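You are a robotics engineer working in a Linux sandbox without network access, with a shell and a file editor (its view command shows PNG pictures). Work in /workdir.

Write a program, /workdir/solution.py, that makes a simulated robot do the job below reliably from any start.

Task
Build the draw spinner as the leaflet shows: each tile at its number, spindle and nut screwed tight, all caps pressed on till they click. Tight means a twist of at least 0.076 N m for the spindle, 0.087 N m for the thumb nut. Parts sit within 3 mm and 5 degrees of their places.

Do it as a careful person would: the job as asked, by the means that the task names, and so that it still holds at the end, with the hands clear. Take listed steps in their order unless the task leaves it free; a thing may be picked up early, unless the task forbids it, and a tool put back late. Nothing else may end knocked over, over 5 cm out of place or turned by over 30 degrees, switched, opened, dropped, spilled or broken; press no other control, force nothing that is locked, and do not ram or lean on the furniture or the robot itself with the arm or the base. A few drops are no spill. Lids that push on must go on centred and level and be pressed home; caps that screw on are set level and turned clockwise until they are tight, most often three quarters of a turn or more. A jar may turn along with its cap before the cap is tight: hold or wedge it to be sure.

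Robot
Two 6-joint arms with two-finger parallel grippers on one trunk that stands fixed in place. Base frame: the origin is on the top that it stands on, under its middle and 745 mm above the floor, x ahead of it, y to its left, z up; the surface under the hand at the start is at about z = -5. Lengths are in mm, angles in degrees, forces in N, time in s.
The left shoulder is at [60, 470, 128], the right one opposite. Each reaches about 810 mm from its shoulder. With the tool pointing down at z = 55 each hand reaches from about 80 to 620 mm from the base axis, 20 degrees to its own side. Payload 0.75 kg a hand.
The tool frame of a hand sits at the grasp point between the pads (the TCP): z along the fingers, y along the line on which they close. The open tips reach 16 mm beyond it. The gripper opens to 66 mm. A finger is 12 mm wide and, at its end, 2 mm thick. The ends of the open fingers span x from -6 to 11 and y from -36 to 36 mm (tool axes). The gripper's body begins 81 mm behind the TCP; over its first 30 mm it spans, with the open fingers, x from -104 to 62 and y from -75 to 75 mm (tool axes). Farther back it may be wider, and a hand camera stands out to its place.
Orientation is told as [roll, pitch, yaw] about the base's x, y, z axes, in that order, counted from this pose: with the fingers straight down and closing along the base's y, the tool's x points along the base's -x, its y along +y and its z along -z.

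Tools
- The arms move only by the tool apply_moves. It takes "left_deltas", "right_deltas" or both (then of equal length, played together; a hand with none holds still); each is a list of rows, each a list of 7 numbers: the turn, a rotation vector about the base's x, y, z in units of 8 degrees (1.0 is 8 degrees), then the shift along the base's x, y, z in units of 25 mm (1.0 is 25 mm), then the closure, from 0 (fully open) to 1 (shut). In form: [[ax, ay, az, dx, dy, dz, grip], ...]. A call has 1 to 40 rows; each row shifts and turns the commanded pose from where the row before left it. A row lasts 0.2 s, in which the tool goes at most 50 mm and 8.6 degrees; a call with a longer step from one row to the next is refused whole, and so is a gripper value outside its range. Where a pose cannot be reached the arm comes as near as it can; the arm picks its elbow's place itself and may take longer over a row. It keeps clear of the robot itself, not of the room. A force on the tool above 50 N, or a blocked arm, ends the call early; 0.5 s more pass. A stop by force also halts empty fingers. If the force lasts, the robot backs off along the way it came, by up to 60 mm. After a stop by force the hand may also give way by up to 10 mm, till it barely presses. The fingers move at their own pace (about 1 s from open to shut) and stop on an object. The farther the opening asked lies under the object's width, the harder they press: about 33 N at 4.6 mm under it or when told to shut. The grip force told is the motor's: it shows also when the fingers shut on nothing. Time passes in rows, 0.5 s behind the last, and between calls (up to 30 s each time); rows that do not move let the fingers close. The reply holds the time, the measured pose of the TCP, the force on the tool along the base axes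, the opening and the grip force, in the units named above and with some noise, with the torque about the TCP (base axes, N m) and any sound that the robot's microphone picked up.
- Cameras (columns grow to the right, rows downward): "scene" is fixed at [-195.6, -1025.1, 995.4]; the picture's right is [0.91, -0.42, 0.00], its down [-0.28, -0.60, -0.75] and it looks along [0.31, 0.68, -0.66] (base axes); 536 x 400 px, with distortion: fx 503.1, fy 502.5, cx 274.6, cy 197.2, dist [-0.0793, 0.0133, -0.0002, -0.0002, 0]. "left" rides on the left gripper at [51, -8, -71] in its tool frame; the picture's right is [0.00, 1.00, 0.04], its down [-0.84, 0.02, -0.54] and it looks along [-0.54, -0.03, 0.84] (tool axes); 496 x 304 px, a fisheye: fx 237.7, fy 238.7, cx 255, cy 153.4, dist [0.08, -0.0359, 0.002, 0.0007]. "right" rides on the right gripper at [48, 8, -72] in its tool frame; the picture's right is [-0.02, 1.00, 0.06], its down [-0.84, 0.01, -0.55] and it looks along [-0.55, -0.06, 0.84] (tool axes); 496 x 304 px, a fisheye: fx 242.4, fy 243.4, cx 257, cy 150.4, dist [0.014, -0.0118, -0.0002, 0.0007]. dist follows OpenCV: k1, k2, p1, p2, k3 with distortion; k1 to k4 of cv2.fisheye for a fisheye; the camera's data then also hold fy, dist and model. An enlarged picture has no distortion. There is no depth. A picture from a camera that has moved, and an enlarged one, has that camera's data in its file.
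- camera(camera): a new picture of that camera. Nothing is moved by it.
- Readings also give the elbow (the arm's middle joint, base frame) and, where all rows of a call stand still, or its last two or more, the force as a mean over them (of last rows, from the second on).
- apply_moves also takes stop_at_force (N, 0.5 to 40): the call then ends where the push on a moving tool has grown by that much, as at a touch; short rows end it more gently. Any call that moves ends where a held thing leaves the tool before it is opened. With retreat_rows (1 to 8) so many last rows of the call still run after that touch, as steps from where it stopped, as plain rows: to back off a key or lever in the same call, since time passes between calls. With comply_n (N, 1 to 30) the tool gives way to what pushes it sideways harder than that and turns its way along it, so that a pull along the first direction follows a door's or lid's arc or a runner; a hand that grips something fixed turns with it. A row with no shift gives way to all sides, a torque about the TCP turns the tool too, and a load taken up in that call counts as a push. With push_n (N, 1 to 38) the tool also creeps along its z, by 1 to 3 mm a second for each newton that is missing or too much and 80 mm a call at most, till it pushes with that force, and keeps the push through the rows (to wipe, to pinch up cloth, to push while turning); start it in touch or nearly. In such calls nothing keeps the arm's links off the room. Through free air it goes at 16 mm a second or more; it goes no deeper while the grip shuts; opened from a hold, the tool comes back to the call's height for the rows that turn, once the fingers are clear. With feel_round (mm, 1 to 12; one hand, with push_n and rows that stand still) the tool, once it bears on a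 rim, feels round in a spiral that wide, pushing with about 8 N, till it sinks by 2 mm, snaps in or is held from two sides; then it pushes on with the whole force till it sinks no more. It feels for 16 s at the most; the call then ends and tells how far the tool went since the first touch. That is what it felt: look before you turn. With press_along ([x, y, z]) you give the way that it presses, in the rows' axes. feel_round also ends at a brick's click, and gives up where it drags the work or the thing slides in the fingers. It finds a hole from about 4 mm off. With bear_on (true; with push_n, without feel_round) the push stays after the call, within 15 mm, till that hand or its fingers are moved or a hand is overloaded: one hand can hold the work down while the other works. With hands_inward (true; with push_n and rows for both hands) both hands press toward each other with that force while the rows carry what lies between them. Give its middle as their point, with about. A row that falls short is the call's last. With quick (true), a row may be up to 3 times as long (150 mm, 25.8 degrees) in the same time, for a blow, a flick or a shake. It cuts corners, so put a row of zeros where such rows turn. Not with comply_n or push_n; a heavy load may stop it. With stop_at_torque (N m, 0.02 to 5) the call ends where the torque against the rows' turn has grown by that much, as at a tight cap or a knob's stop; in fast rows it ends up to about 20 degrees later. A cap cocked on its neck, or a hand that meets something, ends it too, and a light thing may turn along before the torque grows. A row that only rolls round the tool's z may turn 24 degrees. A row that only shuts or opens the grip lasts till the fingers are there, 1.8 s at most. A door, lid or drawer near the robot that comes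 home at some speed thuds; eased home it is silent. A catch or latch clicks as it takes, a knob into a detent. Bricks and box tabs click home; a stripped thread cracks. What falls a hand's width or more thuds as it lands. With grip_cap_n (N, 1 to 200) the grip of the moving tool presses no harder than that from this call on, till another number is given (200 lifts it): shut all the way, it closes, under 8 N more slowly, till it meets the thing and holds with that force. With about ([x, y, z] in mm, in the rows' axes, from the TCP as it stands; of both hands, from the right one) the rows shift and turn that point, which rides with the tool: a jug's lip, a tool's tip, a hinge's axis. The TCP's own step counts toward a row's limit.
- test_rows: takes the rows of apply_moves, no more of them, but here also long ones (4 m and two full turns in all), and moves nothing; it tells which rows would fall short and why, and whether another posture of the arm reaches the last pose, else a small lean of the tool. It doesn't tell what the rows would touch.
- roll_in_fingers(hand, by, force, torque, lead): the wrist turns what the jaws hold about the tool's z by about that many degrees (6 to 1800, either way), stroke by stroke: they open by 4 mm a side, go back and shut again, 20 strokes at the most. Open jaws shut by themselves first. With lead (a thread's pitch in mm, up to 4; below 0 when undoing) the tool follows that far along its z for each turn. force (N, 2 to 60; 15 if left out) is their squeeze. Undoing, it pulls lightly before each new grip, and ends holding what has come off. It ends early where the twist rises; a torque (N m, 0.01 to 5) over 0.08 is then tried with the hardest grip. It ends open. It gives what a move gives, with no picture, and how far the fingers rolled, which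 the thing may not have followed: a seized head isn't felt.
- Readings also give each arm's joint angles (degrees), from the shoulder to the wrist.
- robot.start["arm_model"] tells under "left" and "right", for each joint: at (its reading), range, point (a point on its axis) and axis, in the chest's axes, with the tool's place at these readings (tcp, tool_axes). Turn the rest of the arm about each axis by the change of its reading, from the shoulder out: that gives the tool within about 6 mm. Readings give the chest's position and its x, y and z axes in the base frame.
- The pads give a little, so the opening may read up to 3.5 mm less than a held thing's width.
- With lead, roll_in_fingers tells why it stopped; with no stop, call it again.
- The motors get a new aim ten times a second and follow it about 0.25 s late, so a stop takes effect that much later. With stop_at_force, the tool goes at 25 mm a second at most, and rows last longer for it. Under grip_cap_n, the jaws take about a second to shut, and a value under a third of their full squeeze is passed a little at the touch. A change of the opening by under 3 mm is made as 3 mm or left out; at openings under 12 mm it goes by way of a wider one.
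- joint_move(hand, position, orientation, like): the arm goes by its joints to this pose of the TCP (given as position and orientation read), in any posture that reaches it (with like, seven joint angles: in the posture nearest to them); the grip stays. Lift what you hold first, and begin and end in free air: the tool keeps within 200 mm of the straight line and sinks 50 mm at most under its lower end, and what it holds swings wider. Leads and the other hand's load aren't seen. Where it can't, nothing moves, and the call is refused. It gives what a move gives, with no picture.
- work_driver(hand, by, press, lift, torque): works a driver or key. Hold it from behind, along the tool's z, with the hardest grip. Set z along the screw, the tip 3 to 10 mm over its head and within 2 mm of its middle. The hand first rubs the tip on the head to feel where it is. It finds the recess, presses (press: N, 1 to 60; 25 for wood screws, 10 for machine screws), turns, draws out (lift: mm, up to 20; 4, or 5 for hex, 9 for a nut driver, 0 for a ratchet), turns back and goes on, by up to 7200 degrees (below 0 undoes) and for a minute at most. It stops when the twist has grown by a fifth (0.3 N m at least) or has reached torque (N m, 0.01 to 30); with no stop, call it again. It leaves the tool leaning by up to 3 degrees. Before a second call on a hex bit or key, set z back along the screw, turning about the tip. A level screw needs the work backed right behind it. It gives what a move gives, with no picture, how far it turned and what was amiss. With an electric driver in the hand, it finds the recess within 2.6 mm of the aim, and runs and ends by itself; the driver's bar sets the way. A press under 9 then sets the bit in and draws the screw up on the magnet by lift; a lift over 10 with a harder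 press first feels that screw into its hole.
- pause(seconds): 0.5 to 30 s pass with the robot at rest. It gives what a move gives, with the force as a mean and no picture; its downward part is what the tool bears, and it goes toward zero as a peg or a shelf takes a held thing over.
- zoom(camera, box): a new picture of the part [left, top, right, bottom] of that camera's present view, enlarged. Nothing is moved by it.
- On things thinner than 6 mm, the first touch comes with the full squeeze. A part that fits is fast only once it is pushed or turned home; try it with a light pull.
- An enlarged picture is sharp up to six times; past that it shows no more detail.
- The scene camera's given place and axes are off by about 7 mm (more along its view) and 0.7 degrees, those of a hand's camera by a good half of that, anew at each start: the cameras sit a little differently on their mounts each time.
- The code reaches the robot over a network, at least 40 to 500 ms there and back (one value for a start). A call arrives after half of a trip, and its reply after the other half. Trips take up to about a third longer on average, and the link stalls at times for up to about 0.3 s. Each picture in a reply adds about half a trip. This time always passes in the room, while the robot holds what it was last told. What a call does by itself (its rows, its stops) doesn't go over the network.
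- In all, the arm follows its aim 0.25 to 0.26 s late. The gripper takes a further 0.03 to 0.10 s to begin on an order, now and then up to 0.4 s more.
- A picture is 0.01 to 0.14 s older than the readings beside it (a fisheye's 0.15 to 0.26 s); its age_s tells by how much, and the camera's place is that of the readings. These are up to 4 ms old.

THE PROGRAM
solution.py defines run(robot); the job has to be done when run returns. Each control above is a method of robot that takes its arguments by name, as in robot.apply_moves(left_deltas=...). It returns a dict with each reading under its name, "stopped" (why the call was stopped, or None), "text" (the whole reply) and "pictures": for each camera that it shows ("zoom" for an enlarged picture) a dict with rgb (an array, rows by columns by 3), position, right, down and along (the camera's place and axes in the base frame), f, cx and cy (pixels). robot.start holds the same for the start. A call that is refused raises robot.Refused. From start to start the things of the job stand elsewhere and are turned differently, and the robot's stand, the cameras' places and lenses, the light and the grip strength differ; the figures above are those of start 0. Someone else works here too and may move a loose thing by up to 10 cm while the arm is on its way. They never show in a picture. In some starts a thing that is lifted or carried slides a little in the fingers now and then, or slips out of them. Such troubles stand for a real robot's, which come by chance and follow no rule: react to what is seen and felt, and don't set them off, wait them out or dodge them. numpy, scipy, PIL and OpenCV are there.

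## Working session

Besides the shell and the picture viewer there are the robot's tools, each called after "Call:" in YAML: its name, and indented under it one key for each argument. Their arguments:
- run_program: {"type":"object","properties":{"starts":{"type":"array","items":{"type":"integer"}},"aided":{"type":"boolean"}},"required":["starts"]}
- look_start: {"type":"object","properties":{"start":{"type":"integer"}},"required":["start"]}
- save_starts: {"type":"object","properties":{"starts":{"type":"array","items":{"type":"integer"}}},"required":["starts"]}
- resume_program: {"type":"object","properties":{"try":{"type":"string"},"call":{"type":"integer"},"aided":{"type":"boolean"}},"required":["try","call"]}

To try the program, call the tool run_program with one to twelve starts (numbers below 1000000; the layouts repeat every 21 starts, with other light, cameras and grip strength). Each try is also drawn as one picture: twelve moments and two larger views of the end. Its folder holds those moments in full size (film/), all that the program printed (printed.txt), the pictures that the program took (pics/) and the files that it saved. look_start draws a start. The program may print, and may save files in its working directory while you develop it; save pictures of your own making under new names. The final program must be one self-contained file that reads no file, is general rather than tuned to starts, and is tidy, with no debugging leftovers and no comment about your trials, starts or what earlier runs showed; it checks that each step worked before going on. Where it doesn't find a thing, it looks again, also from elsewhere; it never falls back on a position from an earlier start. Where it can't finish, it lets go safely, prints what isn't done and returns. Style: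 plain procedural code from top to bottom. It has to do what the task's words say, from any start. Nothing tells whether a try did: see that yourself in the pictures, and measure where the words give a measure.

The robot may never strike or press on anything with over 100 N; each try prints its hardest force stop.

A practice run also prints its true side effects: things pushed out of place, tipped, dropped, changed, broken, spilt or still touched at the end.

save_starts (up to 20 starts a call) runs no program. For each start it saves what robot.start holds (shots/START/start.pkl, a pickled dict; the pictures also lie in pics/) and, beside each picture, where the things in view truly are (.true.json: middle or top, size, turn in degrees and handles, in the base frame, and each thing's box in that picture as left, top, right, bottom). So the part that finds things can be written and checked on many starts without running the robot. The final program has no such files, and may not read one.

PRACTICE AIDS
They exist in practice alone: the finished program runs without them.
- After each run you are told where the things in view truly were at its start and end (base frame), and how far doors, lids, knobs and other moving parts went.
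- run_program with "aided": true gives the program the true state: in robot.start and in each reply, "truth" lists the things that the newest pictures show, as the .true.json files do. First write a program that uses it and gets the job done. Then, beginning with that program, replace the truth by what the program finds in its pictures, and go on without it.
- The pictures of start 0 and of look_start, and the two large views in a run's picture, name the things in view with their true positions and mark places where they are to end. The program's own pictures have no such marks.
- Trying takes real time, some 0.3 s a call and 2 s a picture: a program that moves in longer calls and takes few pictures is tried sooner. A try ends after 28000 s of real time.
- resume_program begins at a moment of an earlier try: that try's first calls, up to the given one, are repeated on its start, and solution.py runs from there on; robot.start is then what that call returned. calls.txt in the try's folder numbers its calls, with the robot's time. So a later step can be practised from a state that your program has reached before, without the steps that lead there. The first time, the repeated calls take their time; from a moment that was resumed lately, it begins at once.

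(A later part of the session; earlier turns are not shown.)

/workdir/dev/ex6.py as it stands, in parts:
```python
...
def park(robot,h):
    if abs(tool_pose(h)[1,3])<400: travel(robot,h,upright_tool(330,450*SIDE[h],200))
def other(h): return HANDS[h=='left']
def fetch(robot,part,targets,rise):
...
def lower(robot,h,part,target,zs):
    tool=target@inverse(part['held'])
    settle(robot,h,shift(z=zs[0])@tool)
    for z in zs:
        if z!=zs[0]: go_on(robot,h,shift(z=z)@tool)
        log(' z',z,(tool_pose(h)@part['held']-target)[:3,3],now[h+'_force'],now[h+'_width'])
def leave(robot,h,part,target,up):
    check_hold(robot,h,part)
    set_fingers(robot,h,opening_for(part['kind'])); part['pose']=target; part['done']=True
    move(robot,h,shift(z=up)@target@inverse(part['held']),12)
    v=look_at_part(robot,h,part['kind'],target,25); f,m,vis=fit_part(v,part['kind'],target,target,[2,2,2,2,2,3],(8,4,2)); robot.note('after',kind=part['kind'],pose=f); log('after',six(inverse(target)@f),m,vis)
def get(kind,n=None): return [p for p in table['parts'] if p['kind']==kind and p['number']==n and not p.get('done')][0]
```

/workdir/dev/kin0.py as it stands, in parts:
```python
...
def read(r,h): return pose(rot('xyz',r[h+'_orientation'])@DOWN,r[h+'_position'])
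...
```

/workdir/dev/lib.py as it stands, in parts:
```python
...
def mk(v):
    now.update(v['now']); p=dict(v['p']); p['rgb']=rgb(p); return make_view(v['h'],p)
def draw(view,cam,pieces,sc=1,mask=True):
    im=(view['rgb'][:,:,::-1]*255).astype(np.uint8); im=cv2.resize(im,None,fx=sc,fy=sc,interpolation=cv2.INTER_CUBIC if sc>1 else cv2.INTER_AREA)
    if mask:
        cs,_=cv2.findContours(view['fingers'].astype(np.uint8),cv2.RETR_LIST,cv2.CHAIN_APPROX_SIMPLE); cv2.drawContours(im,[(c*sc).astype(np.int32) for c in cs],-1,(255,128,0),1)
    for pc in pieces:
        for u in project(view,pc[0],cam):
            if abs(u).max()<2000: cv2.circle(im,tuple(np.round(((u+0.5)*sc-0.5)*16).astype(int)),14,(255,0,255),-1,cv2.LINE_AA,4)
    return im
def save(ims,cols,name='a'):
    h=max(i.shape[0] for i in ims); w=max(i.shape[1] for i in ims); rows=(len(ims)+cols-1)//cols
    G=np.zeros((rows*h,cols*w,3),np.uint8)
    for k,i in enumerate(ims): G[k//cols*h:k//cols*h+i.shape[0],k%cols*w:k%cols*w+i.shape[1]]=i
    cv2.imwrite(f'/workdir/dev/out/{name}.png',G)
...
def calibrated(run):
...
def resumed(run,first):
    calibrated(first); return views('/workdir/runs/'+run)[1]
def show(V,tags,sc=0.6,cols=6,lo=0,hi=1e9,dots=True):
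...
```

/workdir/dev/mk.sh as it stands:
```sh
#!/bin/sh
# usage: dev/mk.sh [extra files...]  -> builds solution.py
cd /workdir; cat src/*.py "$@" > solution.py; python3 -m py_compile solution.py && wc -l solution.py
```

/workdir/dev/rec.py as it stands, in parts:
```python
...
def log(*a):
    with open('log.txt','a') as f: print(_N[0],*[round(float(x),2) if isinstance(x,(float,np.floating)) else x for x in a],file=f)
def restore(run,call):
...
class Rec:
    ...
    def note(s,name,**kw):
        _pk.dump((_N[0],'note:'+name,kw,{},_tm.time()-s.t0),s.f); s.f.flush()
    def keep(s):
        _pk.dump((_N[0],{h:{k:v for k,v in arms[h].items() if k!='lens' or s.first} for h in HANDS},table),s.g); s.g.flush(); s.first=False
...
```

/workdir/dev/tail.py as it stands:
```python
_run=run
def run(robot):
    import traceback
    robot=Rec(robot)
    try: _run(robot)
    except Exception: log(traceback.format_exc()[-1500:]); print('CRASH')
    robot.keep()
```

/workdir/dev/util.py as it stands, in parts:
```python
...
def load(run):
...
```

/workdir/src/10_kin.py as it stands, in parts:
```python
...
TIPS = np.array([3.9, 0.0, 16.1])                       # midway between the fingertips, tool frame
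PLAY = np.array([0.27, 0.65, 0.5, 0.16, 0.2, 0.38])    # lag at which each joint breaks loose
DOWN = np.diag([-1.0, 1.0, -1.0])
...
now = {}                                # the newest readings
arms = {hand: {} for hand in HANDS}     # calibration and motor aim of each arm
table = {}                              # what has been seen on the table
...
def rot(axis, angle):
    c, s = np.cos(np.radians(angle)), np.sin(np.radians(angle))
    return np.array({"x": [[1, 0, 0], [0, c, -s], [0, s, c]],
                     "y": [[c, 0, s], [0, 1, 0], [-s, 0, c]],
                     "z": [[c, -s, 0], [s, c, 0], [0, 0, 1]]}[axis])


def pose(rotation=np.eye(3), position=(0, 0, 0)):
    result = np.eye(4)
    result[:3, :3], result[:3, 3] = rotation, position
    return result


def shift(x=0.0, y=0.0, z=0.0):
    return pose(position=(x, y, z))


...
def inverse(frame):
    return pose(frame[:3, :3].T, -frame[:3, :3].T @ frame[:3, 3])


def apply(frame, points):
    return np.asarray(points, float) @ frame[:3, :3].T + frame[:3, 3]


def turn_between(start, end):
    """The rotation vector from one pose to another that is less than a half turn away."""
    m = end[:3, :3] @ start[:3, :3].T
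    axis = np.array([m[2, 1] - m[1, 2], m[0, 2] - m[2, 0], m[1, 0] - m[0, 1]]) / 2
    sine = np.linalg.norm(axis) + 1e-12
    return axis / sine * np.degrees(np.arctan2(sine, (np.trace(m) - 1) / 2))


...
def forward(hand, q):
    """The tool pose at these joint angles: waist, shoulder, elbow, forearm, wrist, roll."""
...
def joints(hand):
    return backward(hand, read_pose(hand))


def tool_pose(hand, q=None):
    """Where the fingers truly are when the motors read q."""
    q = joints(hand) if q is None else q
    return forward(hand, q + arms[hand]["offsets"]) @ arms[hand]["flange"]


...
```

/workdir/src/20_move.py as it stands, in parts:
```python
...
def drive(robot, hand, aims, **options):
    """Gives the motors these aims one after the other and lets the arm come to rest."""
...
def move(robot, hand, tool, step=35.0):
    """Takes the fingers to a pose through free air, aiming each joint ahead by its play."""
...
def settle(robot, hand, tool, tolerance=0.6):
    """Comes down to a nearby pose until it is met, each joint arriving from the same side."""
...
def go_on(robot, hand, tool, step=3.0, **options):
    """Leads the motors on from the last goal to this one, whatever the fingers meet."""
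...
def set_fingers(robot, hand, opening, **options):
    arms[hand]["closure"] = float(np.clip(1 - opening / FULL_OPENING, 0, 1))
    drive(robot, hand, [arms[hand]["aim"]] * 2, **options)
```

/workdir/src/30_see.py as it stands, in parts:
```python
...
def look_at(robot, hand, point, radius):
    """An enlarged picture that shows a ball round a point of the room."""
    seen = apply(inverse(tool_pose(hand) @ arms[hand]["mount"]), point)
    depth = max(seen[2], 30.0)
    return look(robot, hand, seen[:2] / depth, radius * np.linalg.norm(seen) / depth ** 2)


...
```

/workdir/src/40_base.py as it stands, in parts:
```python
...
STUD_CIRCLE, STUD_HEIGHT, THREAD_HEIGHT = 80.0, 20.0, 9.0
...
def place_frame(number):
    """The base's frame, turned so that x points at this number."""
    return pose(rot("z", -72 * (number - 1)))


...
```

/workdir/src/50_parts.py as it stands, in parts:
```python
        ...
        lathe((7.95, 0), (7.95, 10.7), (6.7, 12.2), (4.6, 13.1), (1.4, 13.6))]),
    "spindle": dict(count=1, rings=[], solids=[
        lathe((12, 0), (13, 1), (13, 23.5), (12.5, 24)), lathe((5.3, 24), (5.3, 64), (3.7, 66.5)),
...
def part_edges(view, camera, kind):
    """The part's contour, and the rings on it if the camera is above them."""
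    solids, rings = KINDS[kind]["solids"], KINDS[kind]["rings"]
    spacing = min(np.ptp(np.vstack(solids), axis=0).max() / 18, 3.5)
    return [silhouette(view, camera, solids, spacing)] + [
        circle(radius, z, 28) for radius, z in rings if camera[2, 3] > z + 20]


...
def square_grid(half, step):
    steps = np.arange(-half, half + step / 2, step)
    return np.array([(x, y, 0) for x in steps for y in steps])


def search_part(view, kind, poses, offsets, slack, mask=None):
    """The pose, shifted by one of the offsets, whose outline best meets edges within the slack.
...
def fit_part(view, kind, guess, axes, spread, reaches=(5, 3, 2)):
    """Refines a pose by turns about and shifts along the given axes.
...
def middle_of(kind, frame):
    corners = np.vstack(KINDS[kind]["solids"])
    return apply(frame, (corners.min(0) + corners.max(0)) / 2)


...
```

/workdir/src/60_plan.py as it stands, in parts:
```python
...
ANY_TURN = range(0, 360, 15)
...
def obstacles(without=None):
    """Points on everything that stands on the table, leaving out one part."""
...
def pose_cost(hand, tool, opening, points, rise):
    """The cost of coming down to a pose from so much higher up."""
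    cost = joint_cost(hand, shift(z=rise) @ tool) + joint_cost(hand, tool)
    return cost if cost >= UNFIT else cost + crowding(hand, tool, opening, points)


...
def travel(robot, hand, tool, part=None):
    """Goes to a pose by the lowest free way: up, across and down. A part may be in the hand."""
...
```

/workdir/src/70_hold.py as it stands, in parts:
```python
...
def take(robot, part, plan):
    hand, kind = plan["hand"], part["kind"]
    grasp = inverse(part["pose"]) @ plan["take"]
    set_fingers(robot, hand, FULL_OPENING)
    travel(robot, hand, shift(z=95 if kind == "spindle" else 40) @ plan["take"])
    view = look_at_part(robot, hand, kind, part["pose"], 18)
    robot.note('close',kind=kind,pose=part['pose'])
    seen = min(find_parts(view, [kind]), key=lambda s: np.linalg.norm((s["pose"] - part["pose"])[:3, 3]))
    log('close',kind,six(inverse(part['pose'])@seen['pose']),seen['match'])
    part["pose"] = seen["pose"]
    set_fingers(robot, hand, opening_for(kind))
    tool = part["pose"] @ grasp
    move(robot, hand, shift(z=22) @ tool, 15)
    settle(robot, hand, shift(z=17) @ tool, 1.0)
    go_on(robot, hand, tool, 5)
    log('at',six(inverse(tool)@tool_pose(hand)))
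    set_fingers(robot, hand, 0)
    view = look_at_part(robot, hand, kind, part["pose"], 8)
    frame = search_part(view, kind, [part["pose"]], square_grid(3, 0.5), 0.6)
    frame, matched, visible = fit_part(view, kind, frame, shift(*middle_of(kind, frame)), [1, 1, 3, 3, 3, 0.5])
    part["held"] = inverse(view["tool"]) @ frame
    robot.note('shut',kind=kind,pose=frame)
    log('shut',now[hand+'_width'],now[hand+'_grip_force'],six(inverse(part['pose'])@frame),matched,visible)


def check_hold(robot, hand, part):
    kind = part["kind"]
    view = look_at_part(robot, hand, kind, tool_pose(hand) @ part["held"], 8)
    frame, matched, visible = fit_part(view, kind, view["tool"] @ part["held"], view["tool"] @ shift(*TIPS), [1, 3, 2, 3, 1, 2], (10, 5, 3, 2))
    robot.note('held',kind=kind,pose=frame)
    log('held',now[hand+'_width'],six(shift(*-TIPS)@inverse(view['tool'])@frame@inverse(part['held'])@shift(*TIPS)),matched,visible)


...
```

View /workdir/runs/015_start3/film.png

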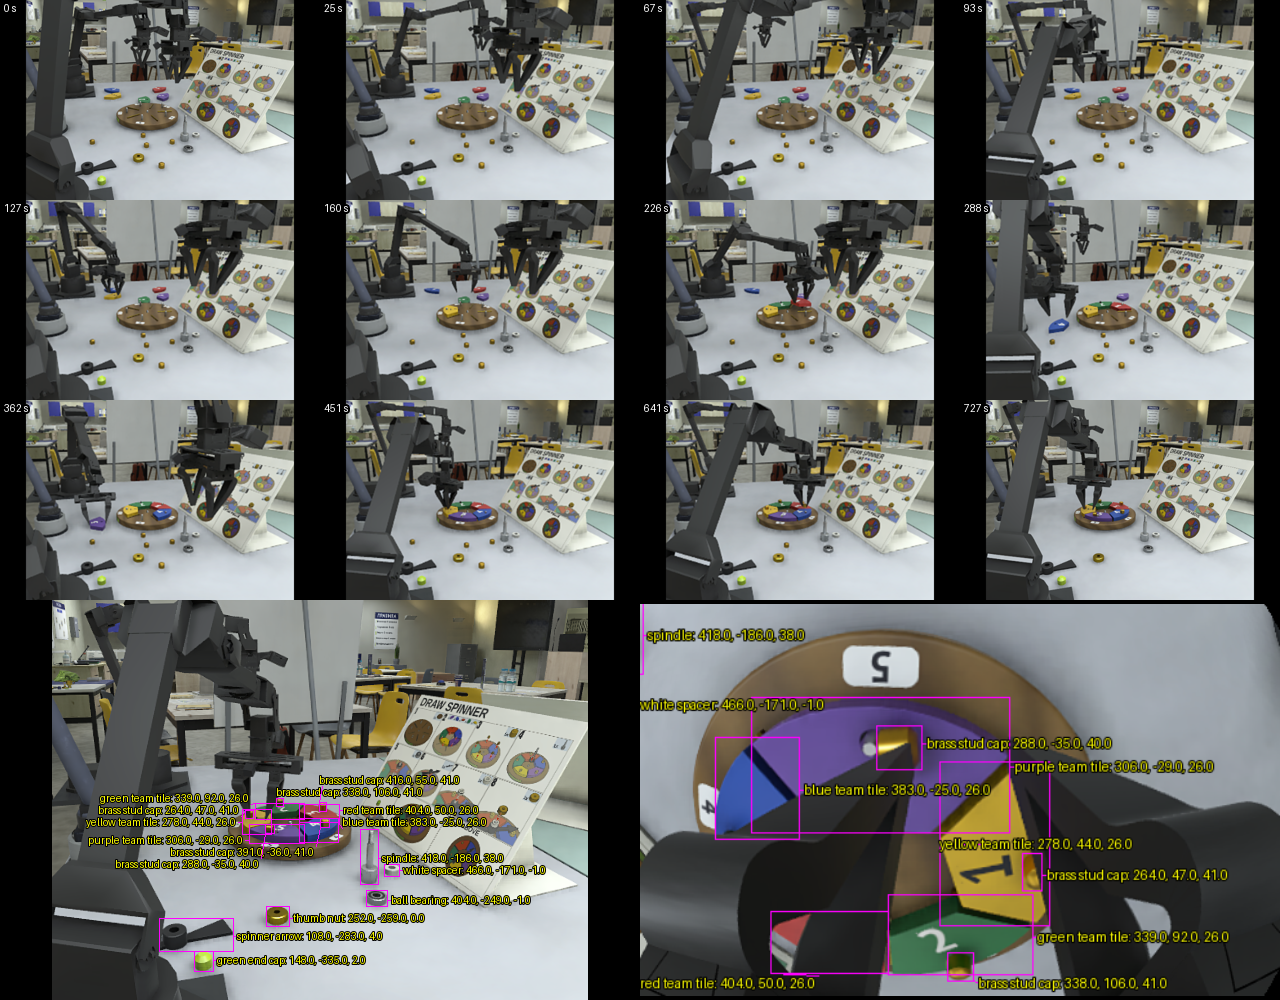

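```bash
cd /workdir/dev && cat > e1.py <<'E'
from lib import *
S,V=calibrated('014_start3')
L=load('015')
def jac(h,q):
    T=forward(h,q); J=np.zeros((6,6))
    for k in range(6):
        d=np.zeros(6); d[k]=0.01; U=forward(h,q+d); J[:3,k]=(U-T)[:3,3]/np.radians(0.01)/1000; J[3:,k]=turn_between(T,U)/0.01
    return J
st={}
with open('/workdir/runs/015_start3/state.pkl','rb') as f:
    while True:
        try: n,a,t=pickle.load(f)
        except EOFError: break
        st[n]=a
for n,name,kw,r,t in L:
    if name=='apply_moves' and (272<=n<=280 or 324<=n<=332 or 408<=n<=414):
        h='left' if 'left_deltas' in kw else 'right'; now.update(r); q=joints(h)
        w=np.r_[r[h+'_force'],r[h+'_torque']]; tau=jac(h,q).T@w
        print(n,h[0],'lag',st[n][h]['aim']-q,'tau',-tau,'F',np.array(r[h+'_force']), np.array(r[h+'_position']))
E
python3 e1.py
```

```text
272 r lag [ 0.36 -1.23 -0.   -0.05  0.17  0.02] tau [-0.01 -0.63 -0.76 -0.05 -0.98 -0.04] F [-2.2 -5.1  1.6] [269.2  39.1  61. ]
273 r lag [ 0.32 -1.12  0.85 -0.05 -0.93 -0.04] tau [ 0.93 -4.16  3.11  0.24  0.7  -0.06] F [3.2 3.6 7.4] [268.7  39.   57.3]
274 r lag [ 0.25 -1.23  0.62  0.09 -0.77 -0.11] tau [ 0.37 -4.64  3.38  0.05  0.76 -0.04] F [2.2 3.8 8.1] [268.4  38.8  53.1]
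275 r lag [ 0.26 -1.6   0.83  0.06 -1.22 -0.09] tau [ 0.35 -7.76  5.47  0.02  1.09 -0.04] F [ 3.   5.8 13.7] [268.4  38.7  52.8]
276 r lag [ 0.27 -2.21  0.67  0.06 -1.3  -0.07] tau [ 0.2  -7.1   2.74  0.02 -1.13 -0.03] F [-1.6 -4.7 14. ] [268.4  38.6  52.7]
277 r lag [ 0.31 -2.59  0.82  0.02 -1.7  -0.01] tau [  0.82 -10.29   5.15   0.2   -0.59  -0.05] F [ 0.8 -1.8 19.7] [268.7  38.4  52.2]
278 r lag [ 0.32 -3.08  0.84  0.05 -1.99 -0.01] tau [  0.64 -12.32   5.55   0.12  -1.27  -0.05] F [-0.7 -4.6 24. ] [268.8  38.3  51.9]
279 r lag [ 0.34 -3.71  0.88  0.27 -1.97 -0.1 ] tau [  0.47 -13.02   5.12   0.04  -1.98  -0.12] F [-2.6 -8.  25.8] [270.3  39.4  48.2]
280 r lag [ 0.28 -1.57 -0.23  0.02  0.15 -0.05] tau [ 0.33 -2.19 -0.54  0.08 -1.52 -0.12] F [-2.8 -7.8  5. ] [270.1  39.   49.1]
324 l lag [ 0.31 -0.71  0.64  0.26 -0.2   0.11] tau [ 0.42 -1.33  0.92  0.2   0.09  0.08] F [-0.6 -1.   2.8] [342.1 104.8  65. ]
325 l lag [ 0.33 -0.86  0.83  0.48 -0.45  0.03] tau [ 0.32 -1.64  1.44  0.3   0.26  0.06] F [ 0.5 -2.   3.5] [341.7 103.9  60.2]
326 l lag [ 0.45 -0.89  0.87  0.39 -0.52  0.05] tau [ 0.65 -1.57  1.56  0.37  0.39 -0.01] F [ 0.4 -2.8  3.2] [341.3 103.5  56.6]
327 l lag [ 0.48 -1.27  1.1   0.39 -0.93  0.08] tau [ 0.25 -5.88  4.64  0.21  0.65  0.04] F [ 2.3 -4.  12.5] [341.3 103.   55.8]
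328 l lag [ 0.49 -1.78  1.28  0.4  -1.41  0.07] tau [ 0.64 -7.47  5.07  0.41  0.16  0.02] F [ 0.6 -3.1 16.5] [341.3 102.9  55.7]
329 l lag [ 0.51 -2.39  1.24  0.41 -1.59  0.07] tau [ 1.25 -9.88  5.33  0.61 -0.7   0.04] F [-3.1 -0.5 22.4] [341.3 102.7  55.5]
330 l lag [ 0.49 -2.8   1.46  0.41 -2.02  0.04] tau [  0.5  -10.81   4.29   0.31  -1.93   0.03] F [-5.3  5.1 25.5] [341.7 102.4  54.8]
331 l lag [ 0.53 -3.44  1.58  0.33 -1.97  0.06] tau [  0.3  -14.63   7.64   0.09  -1.15   0.01] F [-2.4  2.1 33.3] [343.1 100.6  50.5]
332 l lag [ 0.44 -0.65  0.78  0.22 -0.5  -0.1 ] tau [ 0.48 -2.34  1.65  0.12  0.07 -0.11] F [ 0.1 -1.4  5.2] [343.1 100.8  50.8]
408 r lag [ 0.81 -0.08  1.41 -0.17 -0.6   0.95] tau [ 0.52 -1.5   1.24  0.25  0.27  0.12] F [1.9 0.7 2.9] [313.3 -40.1  63.4]
409 r lag [ 0.79 -0.24  1.17 -0.07 -0.52  0.84] tau [ 0.53 -1.9   1.23  0.2   0.05  0.07] F [1.4 0.  3.9] [313.1 -40.8  54.6]
410 r lag [0. 0. 0. 0. 0. 0.] tau [ 6.42 -4.76  4.15  2.62  1.13  0.15] F [14.2 -1.9  8.7] [311.7 -41.1  53.7]
411 r lag [ 0.04 -0.03 -0.05 -0.1   0.03 -0.03] tau [ 6.16 -4.22  2.58  2.6   0.17  0.19] F [11.3 -6.   8.3] [311.6 -41.2  53.7]
413 r lag [-1.06  0.05 -0.03 -0.23 -0.21 -0.07] tau [ 5.28 -3.18  2.08  2.33  0.22  0.14] F [10.  -4.5  6.2] [302.6 -37.   53.1]
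414 r lag [-0.27  0.65 -0.5   0.16  0.2  -0.38] tau [-0.2   2.31 -1.25 -0.06  0.16 -0.11] F [-0.5  0.4 -4.9] [268.3 -24.8  72.3]
```

```bash
cd /workdir && cat > dev/ex7.py <<'E'
STIFFNESS=np.array([0.9,4.3,3.9,0.2,0.65,0.18])
def lag_for(hand,q,force):
    rise=np.array([apply(tool_pose(hand,q+d),TIPS)[2] for d in np.eye(6)*0.01])-apply(tool_pose(hand,q),TIPS)[2]
    lag=-force*np.degrees(rise/0.01)/1000/STIFFNESS
    return lag+np.clip(lag,-PLAY,PLAY)
def push_cap(robot,h,top,lean=0):
    pts=obstacles(); park(robot,other(h))
    opts=[shift(*top)@pose(rot('z',t)@DOWN@rot('y',lean))@shift(*-TIPS) for t in ANY_TURN]
    tool=min(opts,key=lambda t:pose_cost(h,shift(z=10)@t,0,pts,20))
    set_fingers(robot,h,0); travel(robot,h,shift(z=20)@tool)
    v=look_at(robot,h,top,30); robot.note('over')
    settle(robot,h,shift(z=4)@tool); go_on(robot,h,shift(z=-2)@tool)
    q=joints(h); log('touch',apply(tool_pose(h),TIPS)-top,now[h+'_force'])
    for f in (10,15,20,25,30,35,40):
        drive(robot,h,np.linspace(arms[h]['aim'],q+lag_for(h,q,f),4)[1:]); log(' f',f,apply(tool_pose(h),TIPS)-top,now[h+'_force'],joints(h)-q)
        if now['stopped']: break
    v=look_at(robot,h,top,30); robot.note('pressed')
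    drive(robot,h,np.linspace(arms[h]['aim'],q,5)[1:]); move(robot,h,shift(z=25)@tool,10)
def run(robot):
    now.update(robot.start); restore('014_start3',255); restore('015_start3',390)
    for n,h,lean in ((4,'right',0),(1,'right',0),(2,'left',0),(3,'left',-20)):
        push_cap(robot,h,apply(table['base']@place_frame(n),(STUD_CIRCLE,0,28.4)),lean)
    robot.keep()
E
dev/mk.sh dev/rec.py dev/ex6.py dev/ex7.py dev/tail.py
```

```text
1148 solution.py
```

Call:
resume_program:
  try: "015_start3"
  call: 390
  aided: true

```text
start 3: the program ran to its end; ended at 795 s after 72 calls; force stops 0; side effects: none; picture: runs/016_start3/film.png
truly, at the start (base frame, mm): yellow team tile middle [256.0, 333.0, 1.0], turned -147.0 degrees; green team tile middle [386.0, 224.0, 1.0], turned 81.0 degrees; red team tile middle [513.0, 398.0, 1.0], turned 35.0 degrees; blue team tile middle [263.0, 437.0, 1.0], turned -48.0 degrees; purple team tile middle [493.0, 261.0, 1.0], turned 59.0 degrees; ball bearing middle [404.0, -249.0, -1.0], turned -15.0 degrees; spinner arrow middle [108.0, -283.0, 4.0], turned -166.0 degrees; white spacer middle [466.0, -171.0, -1.0], turned 174.0 degrees; brass stud cap middle [296.0, -129.0, 0.0], turned 170.0 degrees; brass stud cap middle [373.0, -196.0, 0.0], turned -94.0 degrees; brass stud cap middle [134.0, -133.0, 0.0], turned -26.0 degrees; brass stud cap middle [302.0, -311.0, 0.0], turned 161.0 degrees; brass stud cap middle [290.0, -196.0, 0.0], turned -52.0 degrees; spindle middle [418.0, -186.0, 38.0], turned -87.0 degrees; thumb nut middle [252.0, -259.0, 0.0], turned 64.0 degrees; green end cap middle [148.0, -335.0, 2.0], turned -157.0 degrees
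truly, at the end (base frame, mm): yellow team tile middle [285.0, 37.0, 26.0], turned -100.0 degrees; green team tile middle [341.0, 90.0, 26.0], turned -172.0 degrees; red team tile middle [410.0, 52.0, 26.0], turned 116.0 degrees; blue team tile middle [395.0, -24.0, 26.0], turned 44.0 degrees; purple team tile middle [319.0, -33.0, 26.0], turned -28.0 degrees; ball bearing middle [404.0, -249.0, -1.0], turned -15.0 degrees; spinner arrow middle [108.0, -283.0, 4.0], turned -166.0 degrees; white spacer middle [466.0, -171.0, -1.0], turned 174.0 degrees; brass stud cap middle [271.0, 38.0, 40.0], turned -31.0 degrees; brass stud cap middle [339.0, 103.0, 40.0], turned 62.0 degrees; brass stud cap middle [422.0, 59.0, 41.0], turned -15.0 degrees; brass stud cap middle [405.0, -34.0, 40.0], turned 96.0 degrees; brass stud cap middle [290.0, -196.0, 0.0], turned -52.0 degrees; spindle middle [418.0, -186.0, 38.0], turned -87.0 degrees; thumb nut middle [252.0, -259.0, 0.0], turned 64.0 degrees; green end cap middle [148.0, -335.0, 2.0], turned -157.0 degrees
```

```bash
cd /workdir && cut -c1-250 runs/016_start3/log.txt
```

```text
399 touch [1.  1.  0.9] [7.9, 9.0, 10.1]
400  f 10 [0.8 0.7 0.7] [-2.8, -4.7, 14.9] [-0.   0.4  0.8  0.  -0.7 -0. ]
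401  f 15 [0.7 0.5 0.6] [-4.6, -7.4, 17.7] [-0.   0.4  0.8  0.1 -0.6 -0.1]
402  f 20 [0.8 0.3 0.4] [-6.0, -9.8, 21.4] [-0.1  0.2  0.5  0.2 -0.3 -0. ]
403 ! apply_moves heard: snap
403  f 25 [ 1.2  0.5 -0.5] [-5.9, -9.7, 25.5] [-0.2  0.1  0.5  0.3 -0.5 -0.1]
404  f 30 [ 1.2  0.5 -0.6] [-5.7, -8.6, 28.2] [-0.2  0.1  0.5  0.3 -0.5 -0.1]
405  f 35 [ 1.2  0.6 -0.6] [-9.6, -13.9, 32.3] [-0.2  0.2  0.6  0.4 -0.6 -0.1]
406  f 40 [ 1.1  0.4 -0.6] [-3.4, -6.1, 36.6] [-0.2  0.1  0.5  0.4 -0.5 -0.2]
416 touch [-0.3  0.6  0.6] [-0.1, 0.7, 4.1]
417  f 10 [-0.6  0.1  0.5] [1.4, 3.0, 11.0] [-0.   0.1  0.3  0.1 -0.1 -0.4]
418  f 15 [-0.5 -0.   0.3] [1.9, 1.3, 16.2] [-0.1  0.3  0.6  0.3 -0.4 -0.4]
419  f 20 [-0.4 -0.1  0.3] [2.9, 5.5, 20.0] [-0.1  0.3  0.6  0.3 -0.4 -0.4]
420  f 25 [-0.4 -0.1  0. ] [7.7, 15.7, 28.7] [-0.2  0.3  0.7  0.5 -0.5 -0.4]
421 ! apply_moves heard: snap
421  f 30 [-0.1  0.2 -0.7] [-2.7, -5.0, 24.9] [-0.3  0.3  0.8  0.7 -0.8 -0.4]
422  f 35 [-0.1  0.1 -0.8] [2.2, 4.6, 32.4] [-0.3  0.3  0.8  0.7 -0.8 -0.3]
423  f 40 [-0.1  0.  -0.8] [5.6, 10.8, 40.0] [-0.3  0.3  0.9  0.7 -0.8 -0.3]
433 touch [ 0.1 -0.4  0.5] [0.9, -2.3, 8.2]
434  f 10 [0.3 0.  0.4] [-2.3, 1.6, 12.6] [-0.   0.1  0.2  0.1 -0.2 -0. ]
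435  f 15 [0.3 0.1 0.2] [3.2, -4.6, 20.9] [-0.   0.1  0.2  0.1 -0.2  0.1]
436  f 20 [ 0.9  0.7 -0.6] [0.4, -1.3, 22.3] [ 0.1  0.1  0.3  0.1 -0.3  0.3]
437 ! apply_moves heard: snap
437  f 25 [-0.1 -0.4 -1.2] [2.3, -5.3, 30.3] [-0.  -0.   0.3  0.  -0.4  0.3]
438  f 30 [-0.1 -0.4 -1.2] [0.2, -2.1, 31.2] [-0.1 -0.   0.3  0.1 -0.4  0.3]
439  f 35 [-0.1 -0.4 -1.2] [-0.7, -1.3, 35.7] [-0.1 -0.   0.3  0.1 -0.4  0.4]
440  f 40 [-0.1 -0.5 -1.2] [1.8, -4.1, 41.9] [-0.1 -0.1  0.3  0.1 -0.4  0.4]
452 touch [ 0.8 -0.2  2. ] [1.2, -3.1, 10.5]
453  f 10 [-1.2  1.1  0.7] [5.3, -5.9, 15.3] [-0.   0.1  0.2 -0.2  0.3 -0.2]
454  f 15 [-1.6  1.3  0.5] [7.3, -6.7, 20.3] [ 0.   0.   0.2 -0.4  0.5 -0.2]
455  f 20 [-1.8  1.4  0.5] [2.3, -2.8, 23.1] [-0.   0.1  0.2 -0.2  0.5 -0.4]
456  f 25 [-1.7  1.6  0.4] [3.8, -2.8, 26.7] [ 0.   0.   0.2 -0.3  0.6 -0.3]
457  f 30 [-1.9  1.7  0.4] [6.0, -5.1, 32.2] [-0.   0.1  0.2 -0.2  0.6 -0.5]
458  f 35 [-1.8  2.   0.3] [5.3, -5.2, 34.4] [-0.   0.   0.1 -0.2  0.7 -0.6]
459  f 40 [-2.1  2.4  0.1] [5.0, -4.2, 39.9] [ 0.2 -0.   0.1 -0.9  0.9  0.1]
```

```bash
cd /workdir/dev && python3 -c "
from lib import *
V=resumed('016_start3','014_start3'); show(V,[],sc=0.7,cols=4,dots=False)
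L=load('016')
for n,name,kw,r,t in L:
    if n==403: print(r['text'], r.get('heard'))
"
```

```text
time: 700.6
left_position: [323.4, 446.0, 208.5]
left_orientation: [-1.2, 0.6, 0.7]
left_force: [7.5, -1.3, 3.2]
left_torque: [-0.07, -0.08, -0.07]
left_width: 28.9
left_grip_force: 0.0
left_joint angles: [4.3, -17.4, 0.0, 112.0, 1.3, 86.0, 4.8]
left_elbow: [27.0, 472.1, 431.9]
right_position: [402.8, -32.4, 62.2]
right_orientation: [-1.9, -0.1, -165.6]
right_force: [-5.9, -9.7, 25.5]
right_torque: [0.2, -0.23, -0.04]
right_width: 0.0
right_grip_force: 26.2
right_joint angles: [51.4, 44.9, 0.0, 52.0, 1.5, 81.9, -143.3]
right_elbow: [219.0, -271.1, 298.0]
right joints allow a turn about the tool's z of: [310.0, -30.0]
chest position: [0.0, 0.1, 127.8]
chest axes: [[1.0, 0.0, 0.0004], [0.0, 1.0, 0.0], [-0.0004, 0.0, 1.0]]
heard: snap snap
```

View /workdir/dev/out/a.png

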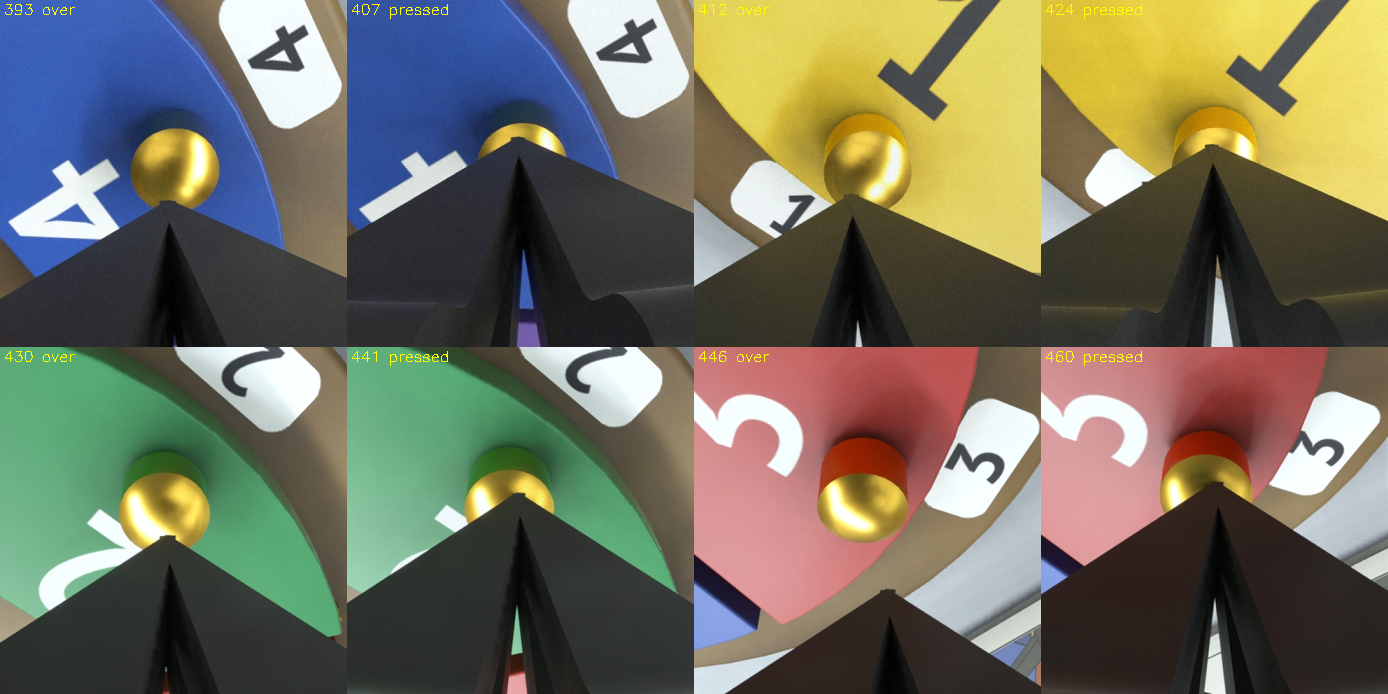

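```bash
cd /workdir && python3 - <<'E'
s=open('dev/ex7.py').read()
s=s[:s.index('def run')]
s=s.replace("DOWN@rot('y',lean))@shift(*-TIPS)","DOWN@rot('x',lean))@shift(*-TIPS)@shift(y=-2*np.sign(lean))")
s=s.replace("if now['stopped']: break","if now['stopped'] or now.pop('heard',None): break")
open('dev/ex7.py','w').write(s)
E
cat > dev/ex7b.py <<'E'
def stroke(robot,h,part,target,force,total=300,piece=50):
    for k in range(total//piece):
        q=joints(h); aim=q+lag_for(h,q,force); aim[5]=arms[h]['aim'][5]+piece
        drive(robot,h,np.linspace(arms[h]['aim'],aim,6)[1:])
        log(' turn',(tool_pose(h)-target)[:3,3],'roll',joints(h)[5],'lag',aim[5]-joints(h)[5],now[h+'_force'],now[h+'_torque'],now[h+'_width'])
    v=look_at(robot,h,target[:3,3],40); robot.note('stroke')
def back(robot,h,w,q0):
    drive(robot,h,[joints(h)]); set_fingers(robot,h,w); aim=joints(h); aim[5]=-150
    drive(robot,h,np.linspace(arms[h]['aim'],aim,40)[1:]); log(' back',tool_pose(h)[:3,3]); set_fingers(robot,h,0)
def run(robot):
    now.update(robot.start); restore('014_start3',255); restore('016_start3',462)
    push_cap(robot,'left',apply(table['base']@place_frame(3),(STUD_CIRCLE,0,28.4)),15)
    part=get('stud cap'); h,target=fetch(robot,part,[table['base']@place_frame(5)@shift(STUD_CIRCLE,0,13)],25)
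    lower(robot,h,part,target,(11,4,-3)); leave(robot,h,part,target,35)
    push_cap(robot,h,apply(table['base']@place_frame(5),(STUD_CIRCLE,0,28.4)),0)
    log('SPINDLE')
    part=get('spindle'); h,target=fetch(robot,part,[table['base']],32)
    lower(robot,h,part,target,(14,10,6,3,0,-4)); check_hold(robot,h,part)
    for k in range(5):
        back(robot,h,36,0); stroke(robot,h,part,target,5)
    back(robot,h,40,0); move(robot,h,shift(z=100)@tool_pose(h),10)
    robot.keep()
E
dev/mk.sh dev/rec.py dev/ex6.py dev/ex7.py dev/ex7b.py dev/tail.py; tail -2 runs/016_start3/calls.txt
```

```text
1165 solution.py
461 793.5 s apply_moves
462 795.2 s apply_moves
```

Call:
resume_program:
  try: "016_start3"
  call: 462
  aided: true

```text
start 3: the program ran to its end; ended at 892 s after 59 calls; force stops 0; side effects: none; picture: runs/017_start3/film.png
truly, at the start (base frame, mm): yellow team tile middle [256.0, 333.0, 1.0], turned -147.0 degrees; green team tile middle [386.0, 224.0, 1.0], turned 81.0 degrees; red team tile middle [513.0, 398.0, 1.0], turned 35.0 degrees; blue team tile middle [263.0, 437.0, 1.0], turned -48.0 degrees; purple team tile middle [493.0, 261.0, 1.0], turned 59.0 degrees; ball bearing middle [404.0, -249.0, -1.0], turned -15.0 degrees; spinner arrow middle [108.0, -283.0, 4.0], turned -166.0 degrees; white spacer middle [466.0, -171.0, -1.0], turned 174.0 degrees; brass stud cap middle [296.0, -129.0, 0.0], turned 170.0 degrees; brass stud cap middle [373.0, -196.0, 0.0], turned -94.0 degrees; brass stud cap middle [134.0, -133.0, 0.0], turned -26.0 degrees; brass stud cap middle [302.0, -311.0, 0.0], turned 161.0 degrees; brass stud cap middle [290.0, -196.0, 0.0], turned -52.0 degrees; spindle middle [418.0, -186.0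, 38.0], turned -87.0 degrees; thumb nut middle [252.0, -259.0, 0.0], turned 64.0 degrees; green end cap middle [148.0, -335.0, 2.0], turned -157.0 degrees
truly, at the end (base frame, mm): yellow team tile middle [285.0, 37.0, 26.0], turned -100.0 degrees; green team tile middle [341.0, 90.0, 26.0], turned -172.0 degrees; red team tile middle [410.0, 53.0, 26.0], turned 116.0 degrees; blue team tile middle [395.0, -24.0, 26.0], turned 44.0 degrees; purple team tile middle [319.0, -33.0, 26.0], turned -28.0 degrees; ball bearing middle [404.0, -249.0, -1.0], turned -15.0 degrees; spinner arrow middle [108.0, -283.0, 4.0], turned -166.0 degrees; white spacer middle [466.0, -171.0, -1.0], turned 174.0 degrees; brass stud cap middle [271.0, 38.0, 40.0], turned -31.0 degrees; brass stud cap middle [339.0, 103.0, 40.0], turned 62.0 degrees; brass stud cap middle [422.0, 59.0, 40.0], turned -18.0 degrees; brass stud cap middle [405.0, -34.0, 40.0], turned 96.0 degrees; brass stud cap middle [312.0, -46.0, 41.0], turned -66.0 degrees; spindle middle [448.0, -258.0, 3.0], turned 175.0 degrees; thumb nut middle [252.0, -259.0, 0.0], turned 64.0 degrees; green end cap middle [148.0, -335.0, 2.0], turned -157.0 degrees
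CRASH
```

```bash
cd /workdir && cut -c1-250 runs/017_start3/log.txt
```

```text
468 touch [-0.1 -1.1  0.3] [1.1, -2.0, 4.1]
469  f 10 [-0.2 -0.4 -0.3] [-1.4, -1.1, 12.8] [-0.3  0.1  0.1  1.  -0.   0.3]
470  f 15 [-0.3  0.3 -0.5] [1.6, -4.5, 19.0] [-0.7 -0.  -0.2  2.2  0.3  0.3]
471  f 20 [-0.4  0.3 -0.7] [0.4, -3.4, 23.8] [-0.8  0.  -0.1  2.7  0.2  0.3]
472  f 25 [-0.6  0.3 -0.7] [4.0, -8.5, 28.3] [-1.1  0.  -0.2  3.4  0.3  0.3]
473  f 30 [-0.9  0.6 -0.9] [-1.2, -5.0, 32.3] [-1.4  0.1 -0.1  4.3  0.2  0.4]
474  f 35 [-0.9  0.5 -1. ] [-1.7, -6.5, 37.2] [-1.6  0.1 -0.   4.8  0.1  0.3]
475  f 40 [-1.1 -0.1 -1.3] [0.2, -10.0, 37.0] [-2.1  0.  -0.2  6.   0.1  0.2]
477 ! apply_moves heard: snap
478 PLAN stud cap None right 112.66 0
483 close stud cap [ 0.   0.  -0.  -1.8 -3.3  2.6] 0.77
487 at [ 0.2  0.   0.2 -0.2  0.8  1.1]
489 shut 14.9 33.4 [ 0.1 -0.2 -0.1 -1.4 -0.  -0.4] 0.85 0.42
492 held 14.9 [ 0.   1.4 -0.  -0.2 -0.   0.5] 0.91 0.42
493 base [-0.3 -0.   0.   0.5  0.4  0.2] [ 42  47 111  28  28 140]
495  z 11 [ 0.4  0.1 10.7] [1.3, 1.5, 3.7] 14.9
496  z 4 [-0.3 -0.5  3.7] [1.5, -0.6, 2.8] 14.9
497  z -3 [-0.5 -0.3  2. ] [0.1, -0.5, 10.6] 14.9
498 held 14.9 [ 0.   1.5  0.1 -0.2 -0.   0.4] 0.94 0.42
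501 after [ 0.7  0.2 -0.1 -0.1  0.1  2.8] 0.69 1.0
510 touch [0.4 0.9 0.9] [1.8, 1.7, 7.3]
511  f 10 [0.3 0.9 0.8] [-0.5, -1.0, 13.6] [ 0.  0.  0. -0. -0.  0.]
514 SPINDLE
514 PLAN spindle None right 128.62 0
517 close spindle [-77.   74.1  66.7 113.2 -14.4  16.1] 0.35
519 ! apply_moves right hand out of reach, approached as far as the arm can: row 38 (row 38: joint 2 at its end (1 is at the shoulder); short by 4.0 mm and 3.0 degrees)
520 ! apply_moves right hand out of reach, approached as far as the arm can: row 1 (row 1: joint 2 at its end (1 is at the shoulder); short by 7.0 mm and 3.0 degrees)
521 back (most recent call last):
  File "solution.py", line 1163, in run
    try: _run(robot)
         ~~~~^^^^^^^
  File "solution.py", line 1153, in run
    part=get('spindle'); h,target=fetch(robot,part,[table['base']],32)
                                  ~~~~~^^^^^^^^^^^^^^^^^^^^^^^^^^^^^^^
  File "solution.py", line 1102, in fetch
    h=plan['hand']; log('PLAN',part['kind'],part['number'],h,plan['cost'],plan['lean']); park(robot,other(h)); take(robot,part,plan)
                                                                                                               ~~~~^^^^^^^^^^^^^^^^^
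  File "solution.py", line 1001, in take
    settle(robot, hand, shift(z=17) @ tool, 1.0)
    ~~~~~~^^^^^^^^^^^^^^^^^^^^^^^^^^^^^^^^^^^^^^
  File "solution.py", line 206, in settle
    drive(robot, hand, [aim + share * back for share in (1, 1, 0.5, 0.25, 0.1, 0)])
    ~~~~~^^^^^^^^^^^^^^^^^^^^^^^^^^^^^^^^^^^^^^^^^^^^^^^^^^^^^^^^^^^^^^^^^^^^^^^^^^
  File "solution.py", line 173, in drive
    now.update(robot.apply_moves(**{hand + "_deltas": rows[first:first + 40]}, **options))
               ~~~~~~~~~~~~~~~~~^^^^^^^^^^^^^^^^^^^^^^^^^^^^^^^^^^^^^^^^^^^^^^^^^^^^^^^^^
  File "solution.py", line 1064, in call
    r=fn(**kw); s._put(name,kw,r)
           ~~~~~~~~~~~~^^
Refused: row 1 steps farther than a row can; nothing moved
```

```bash
cd /workdir/dev && python3 -c "
from lib import *
V=resumed('017_start3','014_start3')
v=[v for v in V if v['n']==517][0]; w=mk(v); cam=inverse(v['note']['pose'])@w['camera']
save([draw(w,cam,[],1.3,False),draw(w,cam,part_edges(w,cam,'spindle'),1.3)],2)
"
```

```text
(no output)
```

View /workdir/dev/out/a.png

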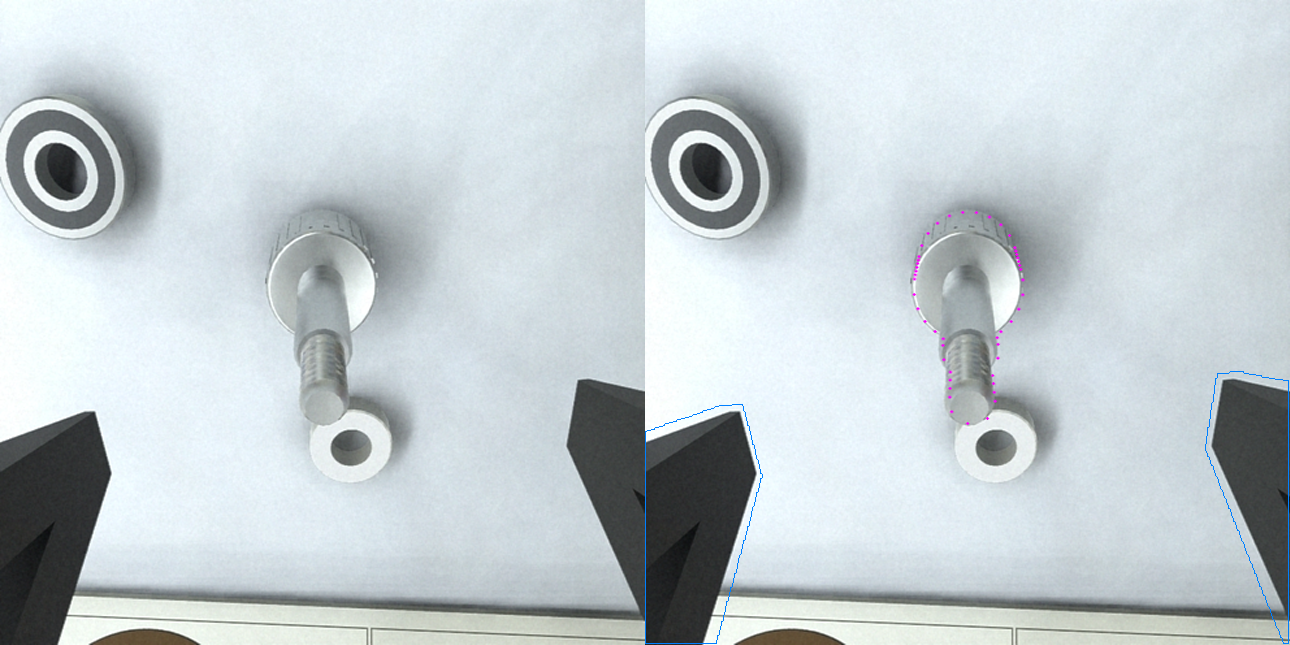

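```bash
cd /workdir && python3 - <<'E'
s=open('src/70_hold.py').read()
a=s.index("    seen = min(find_parts"); b=s.index("    log('close'")
s=s[:a]+'''    frame = search_part(view, kind, [part["pose"]], square_grid(7, 0.7), 0.8)
    frame, matched, visible = fit_part(view, kind, frame, shift(*middle_of(kind, frame)), [0.2, 0.2, 3, 3, 3, 1.5])
    seen = dict(pose=frame, match=matched)
'''+s[b:]
open('src/70_hold.py','w').write(s)
s=open('src/50_parts.py').read()
s=s.replace('"spindle": dict(count=1, rings=[], ','"spindle": dict(count=1, rings=[(12.7, 24)], ')
open('src/50_parts.py','w').write(s)
s=open('dev/ex7b.py').read()
s=s[:s.index('def run')]+'''def run(robot):
    now.update(robot.start); restore('014_start3',255); restore('017_start3',514); now.pop('heard',0)
    push_cap(robot,'right',apply(table['base']@place_frame(5),(STUD_CIRCLE,0,28.4)),0)
    log('SPINDLE')
    part=get('spindle'); h,target=fetch(robot,part,[table['base']],32)
    lower(robot,h,part,target,(14,10,6,3,0,-4)); check_hold(robot,h,part)
    for k in range(5):
        back(robot,h,36,0); stroke(robot,h,part,target,5)
    back(robot,h,40,0); move(robot,h,shift(z=100)@tool_pose(h),10)
    robot.keep()
'''
open('dev/ex7b.py','w').write(s)
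E
dev/mk.sh dev/rec.py dev/ex6.py dev/ex7.py dev/ex7b.py dev/tail.py
```

```text
1164 solution.py
```

Call:
resume_program:
  try: "017_start3"
  call: 514
  aided: true

```text
start 3: the program ran to its end; ended at 946 s after 43 calls; force stops 0; side effects: spin spindle is still touched; picture: runs/018_start3/film.png
truly, at the start (base frame, mm): yellow team tile middle [256.0, 333.0, 1.0], turned -147.0 degrees; green team tile middle [386.0, 224.0, 1.0], turned 81.0 degrees; red team tile middle [513.0, 398.0, 1.0], turned 35.0 degrees; blue team tile middle [263.0, 437.0, 1.0], turned -48.0 degrees; purple team tile middle [493.0, 261.0, 1.0], turned 59.0 degrees; ball bearing middle [404.0, -249.0, -1.0], turned -15.0 degrees; spinner arrow middle [108.0, -283.0, 4.0], turned -166.0 degrees; white spacer middle [466.0, -171.0, -1.0], turned 174.0 degrees; brass stud cap middle [296.0, -129.0, 0.0], turned 170.0 degrees; brass stud cap middle [373.0, -196.0, 0.0], turned -94.0 degrees; brass stud cap middle [134.0, -133.0, 0.0], turned -26.0 degrees; brass stud cap middle [302.0, -311.0, 0.0], turned 161.0 degrees; brass stud cap middle [290.0, -196.0, 0.0], turned -52.0 degrees; spindle middle [418.0, -186.0, 38.0], turned -87.0 degrees; thumb nut middle [252.0, -259.0, 0.0], turned 64.0 degrees; green end cap middle [148.0, -335.0, 2.0], turned -157.0 degrees
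truly, at the end (base frame, mm): yellow team tile middle [285.0, 36.0, 26.0], turned -100.0 degrees; green team tile middle [341.0, 90.0, 26.0], turned -172.0 degrees; red team tile middle [409.0, 52.0, 26.0], turned 116.0 degrees; blue team tile middle [395.0, -24.0, 26.0], turned 44.0 degrees; purple team tile middle [319.0, -34.0, 26.0], turned -28.0 degrees; ball bearing middle [404.0, -249.0, -1.0], turned -15.0 degrees; spinner arrow middle [108.0, -283.0, 4.0], turned -166.0 degrees; white spacer middle [466.0, -171.0, -1.0], turned 174.0 degrees; brass stud cap middle [271.0, 38.0, 40.0], turned -31.0 degrees; brass stud cap middle [339.0, 103.0, 40.0], turned 62.0 degrees; brass stud cap middle [422.0, 59.0, 40.0], turned -18.0 degrees; brass stud cap middle [405.0, -34.0, 40.0], turned 96.0 degrees; brass stud cap middle [312.0, -46.0, 40.0], turned -65.0 degrees; spindle middle [350.0, 24.0, 70.0], turned 24.0 degrees; thumb nut middle [252.0, -259.0, 0.0], turned 64.0 degrees; green end cap middle [148.0, -335.0, 2.0], turned -157.0 degrees
CRASH
```

```bash
cd /workdir && cut -c1-250 runs/018_start3/log.txt
```

```text
519 touch [-0.2  0.9  0.8] [1.8, 0.8, 8.1]
520  f 10 [-0.3  0.5  0.7] [-2.8, -3.9, 13.8] [-0.  -0.   0.   0.   0.1 -0.2]
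521  f 15 [-0.3  0.5  0.6] [-1.9, -4.7, 19.0] [-0.  -0.   0.   0.   0.1 -0.2]
522  f 20 [-0.5  0.6  0.4] [0.0, -0.3, 24.0] [-0.  -0.   0.1  0.1  0.  -0.3]
523 ! apply_moves heard: snap
523  f 25 [-0.2  0.5 -0.4] [-0.9, -1.8, 26.6] [-0.1 -0.1  0.1  0.1 -0.1 -0.2]
526 SPINDLE
526 PLAN spindle None right 128.62 0
529 close spindle [ 0.1  0.   0.3  0.5 -0.4 -0.7] 0.58
534 at [-0.2  0.2  0.2  0.4  0.4 -0.2]
536 shut 25.1 33.1 [-0.3  0.2  0.2  0.2  0.1  0.5] 0.44 0.61
540 held 25.1 [-0.1 -1.  -0.2  1.2  0.3 -2.1] 0.58 0.59
541 base [ 0.   0.2  0.1  0.6  0.3 -0.4] [ 30  31 120  19  46 140]
546  z 14 [ 0.6  0.2 14.3] [1.8, 3.9, 2.2] 25.1
547  z 10 [ 0.3 -0.1 10.5] [2.5, 2.8, 3.1] 25.1
548  z 6 [-0.8  0.2  4.8] [3.5, 4.1, 0.7] 25.1
549  z 3 [-0.8  0.2  4.8] [5.7, 9.8, 5.5] 25.1
550  z 0 [-0.8  0.2  4.7] [0.8, 1.4, 8.2] 25.1
551  z -4 [-0.7  0.2  4.7] [4.9, 6.1, 13.5] 25.1
552 held 25.1 [-0.3 -1.2 -0.1  0.9  0.5 -2.5] 0.7 0.6
555  back [349.   22.7  44.4]
557 Traceback (most recent call last):
  File "solution.py", line 1162, in run
    try: _run(robot)
         ~~~~^^^^^^^
  File "solution.py", line 1155, in run
    back(robot,h,36,0); stroke(robot,h,part,target,5)
                        ~~~~~~^^^^^^^^^^^^^^^^^^^^^^^
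  File "solution.py", line 1142, in stroke
    drive(robot,h,np.linspace(arms[h]['aim'],aim,6)[1:])
    ~~~~~^^^^^^^^^^^^^^^^^^^^^^^^^^^^^^^^^^^^^^^^^^^^^^^
  File "solution.py", line 173, in drive
    now.update(robot.apply_moves(**{hand + "_deltas": rows[first:first + 40]}, **options))
               ~~~~~~~~~~~~~~~~~^^^^^^^^^^^^^^^^^^^^^^^^^^^^^^^^^^^^^^^^^^^^^^^^^^^^^^^^^
  File "solution.py", line 1066, in call
    r=fn(**kw); s._put(name,kw,r)
           ~~~~~~~~~~~~^^
Refused: row 1 steps farther than a row can; nothing moved
```

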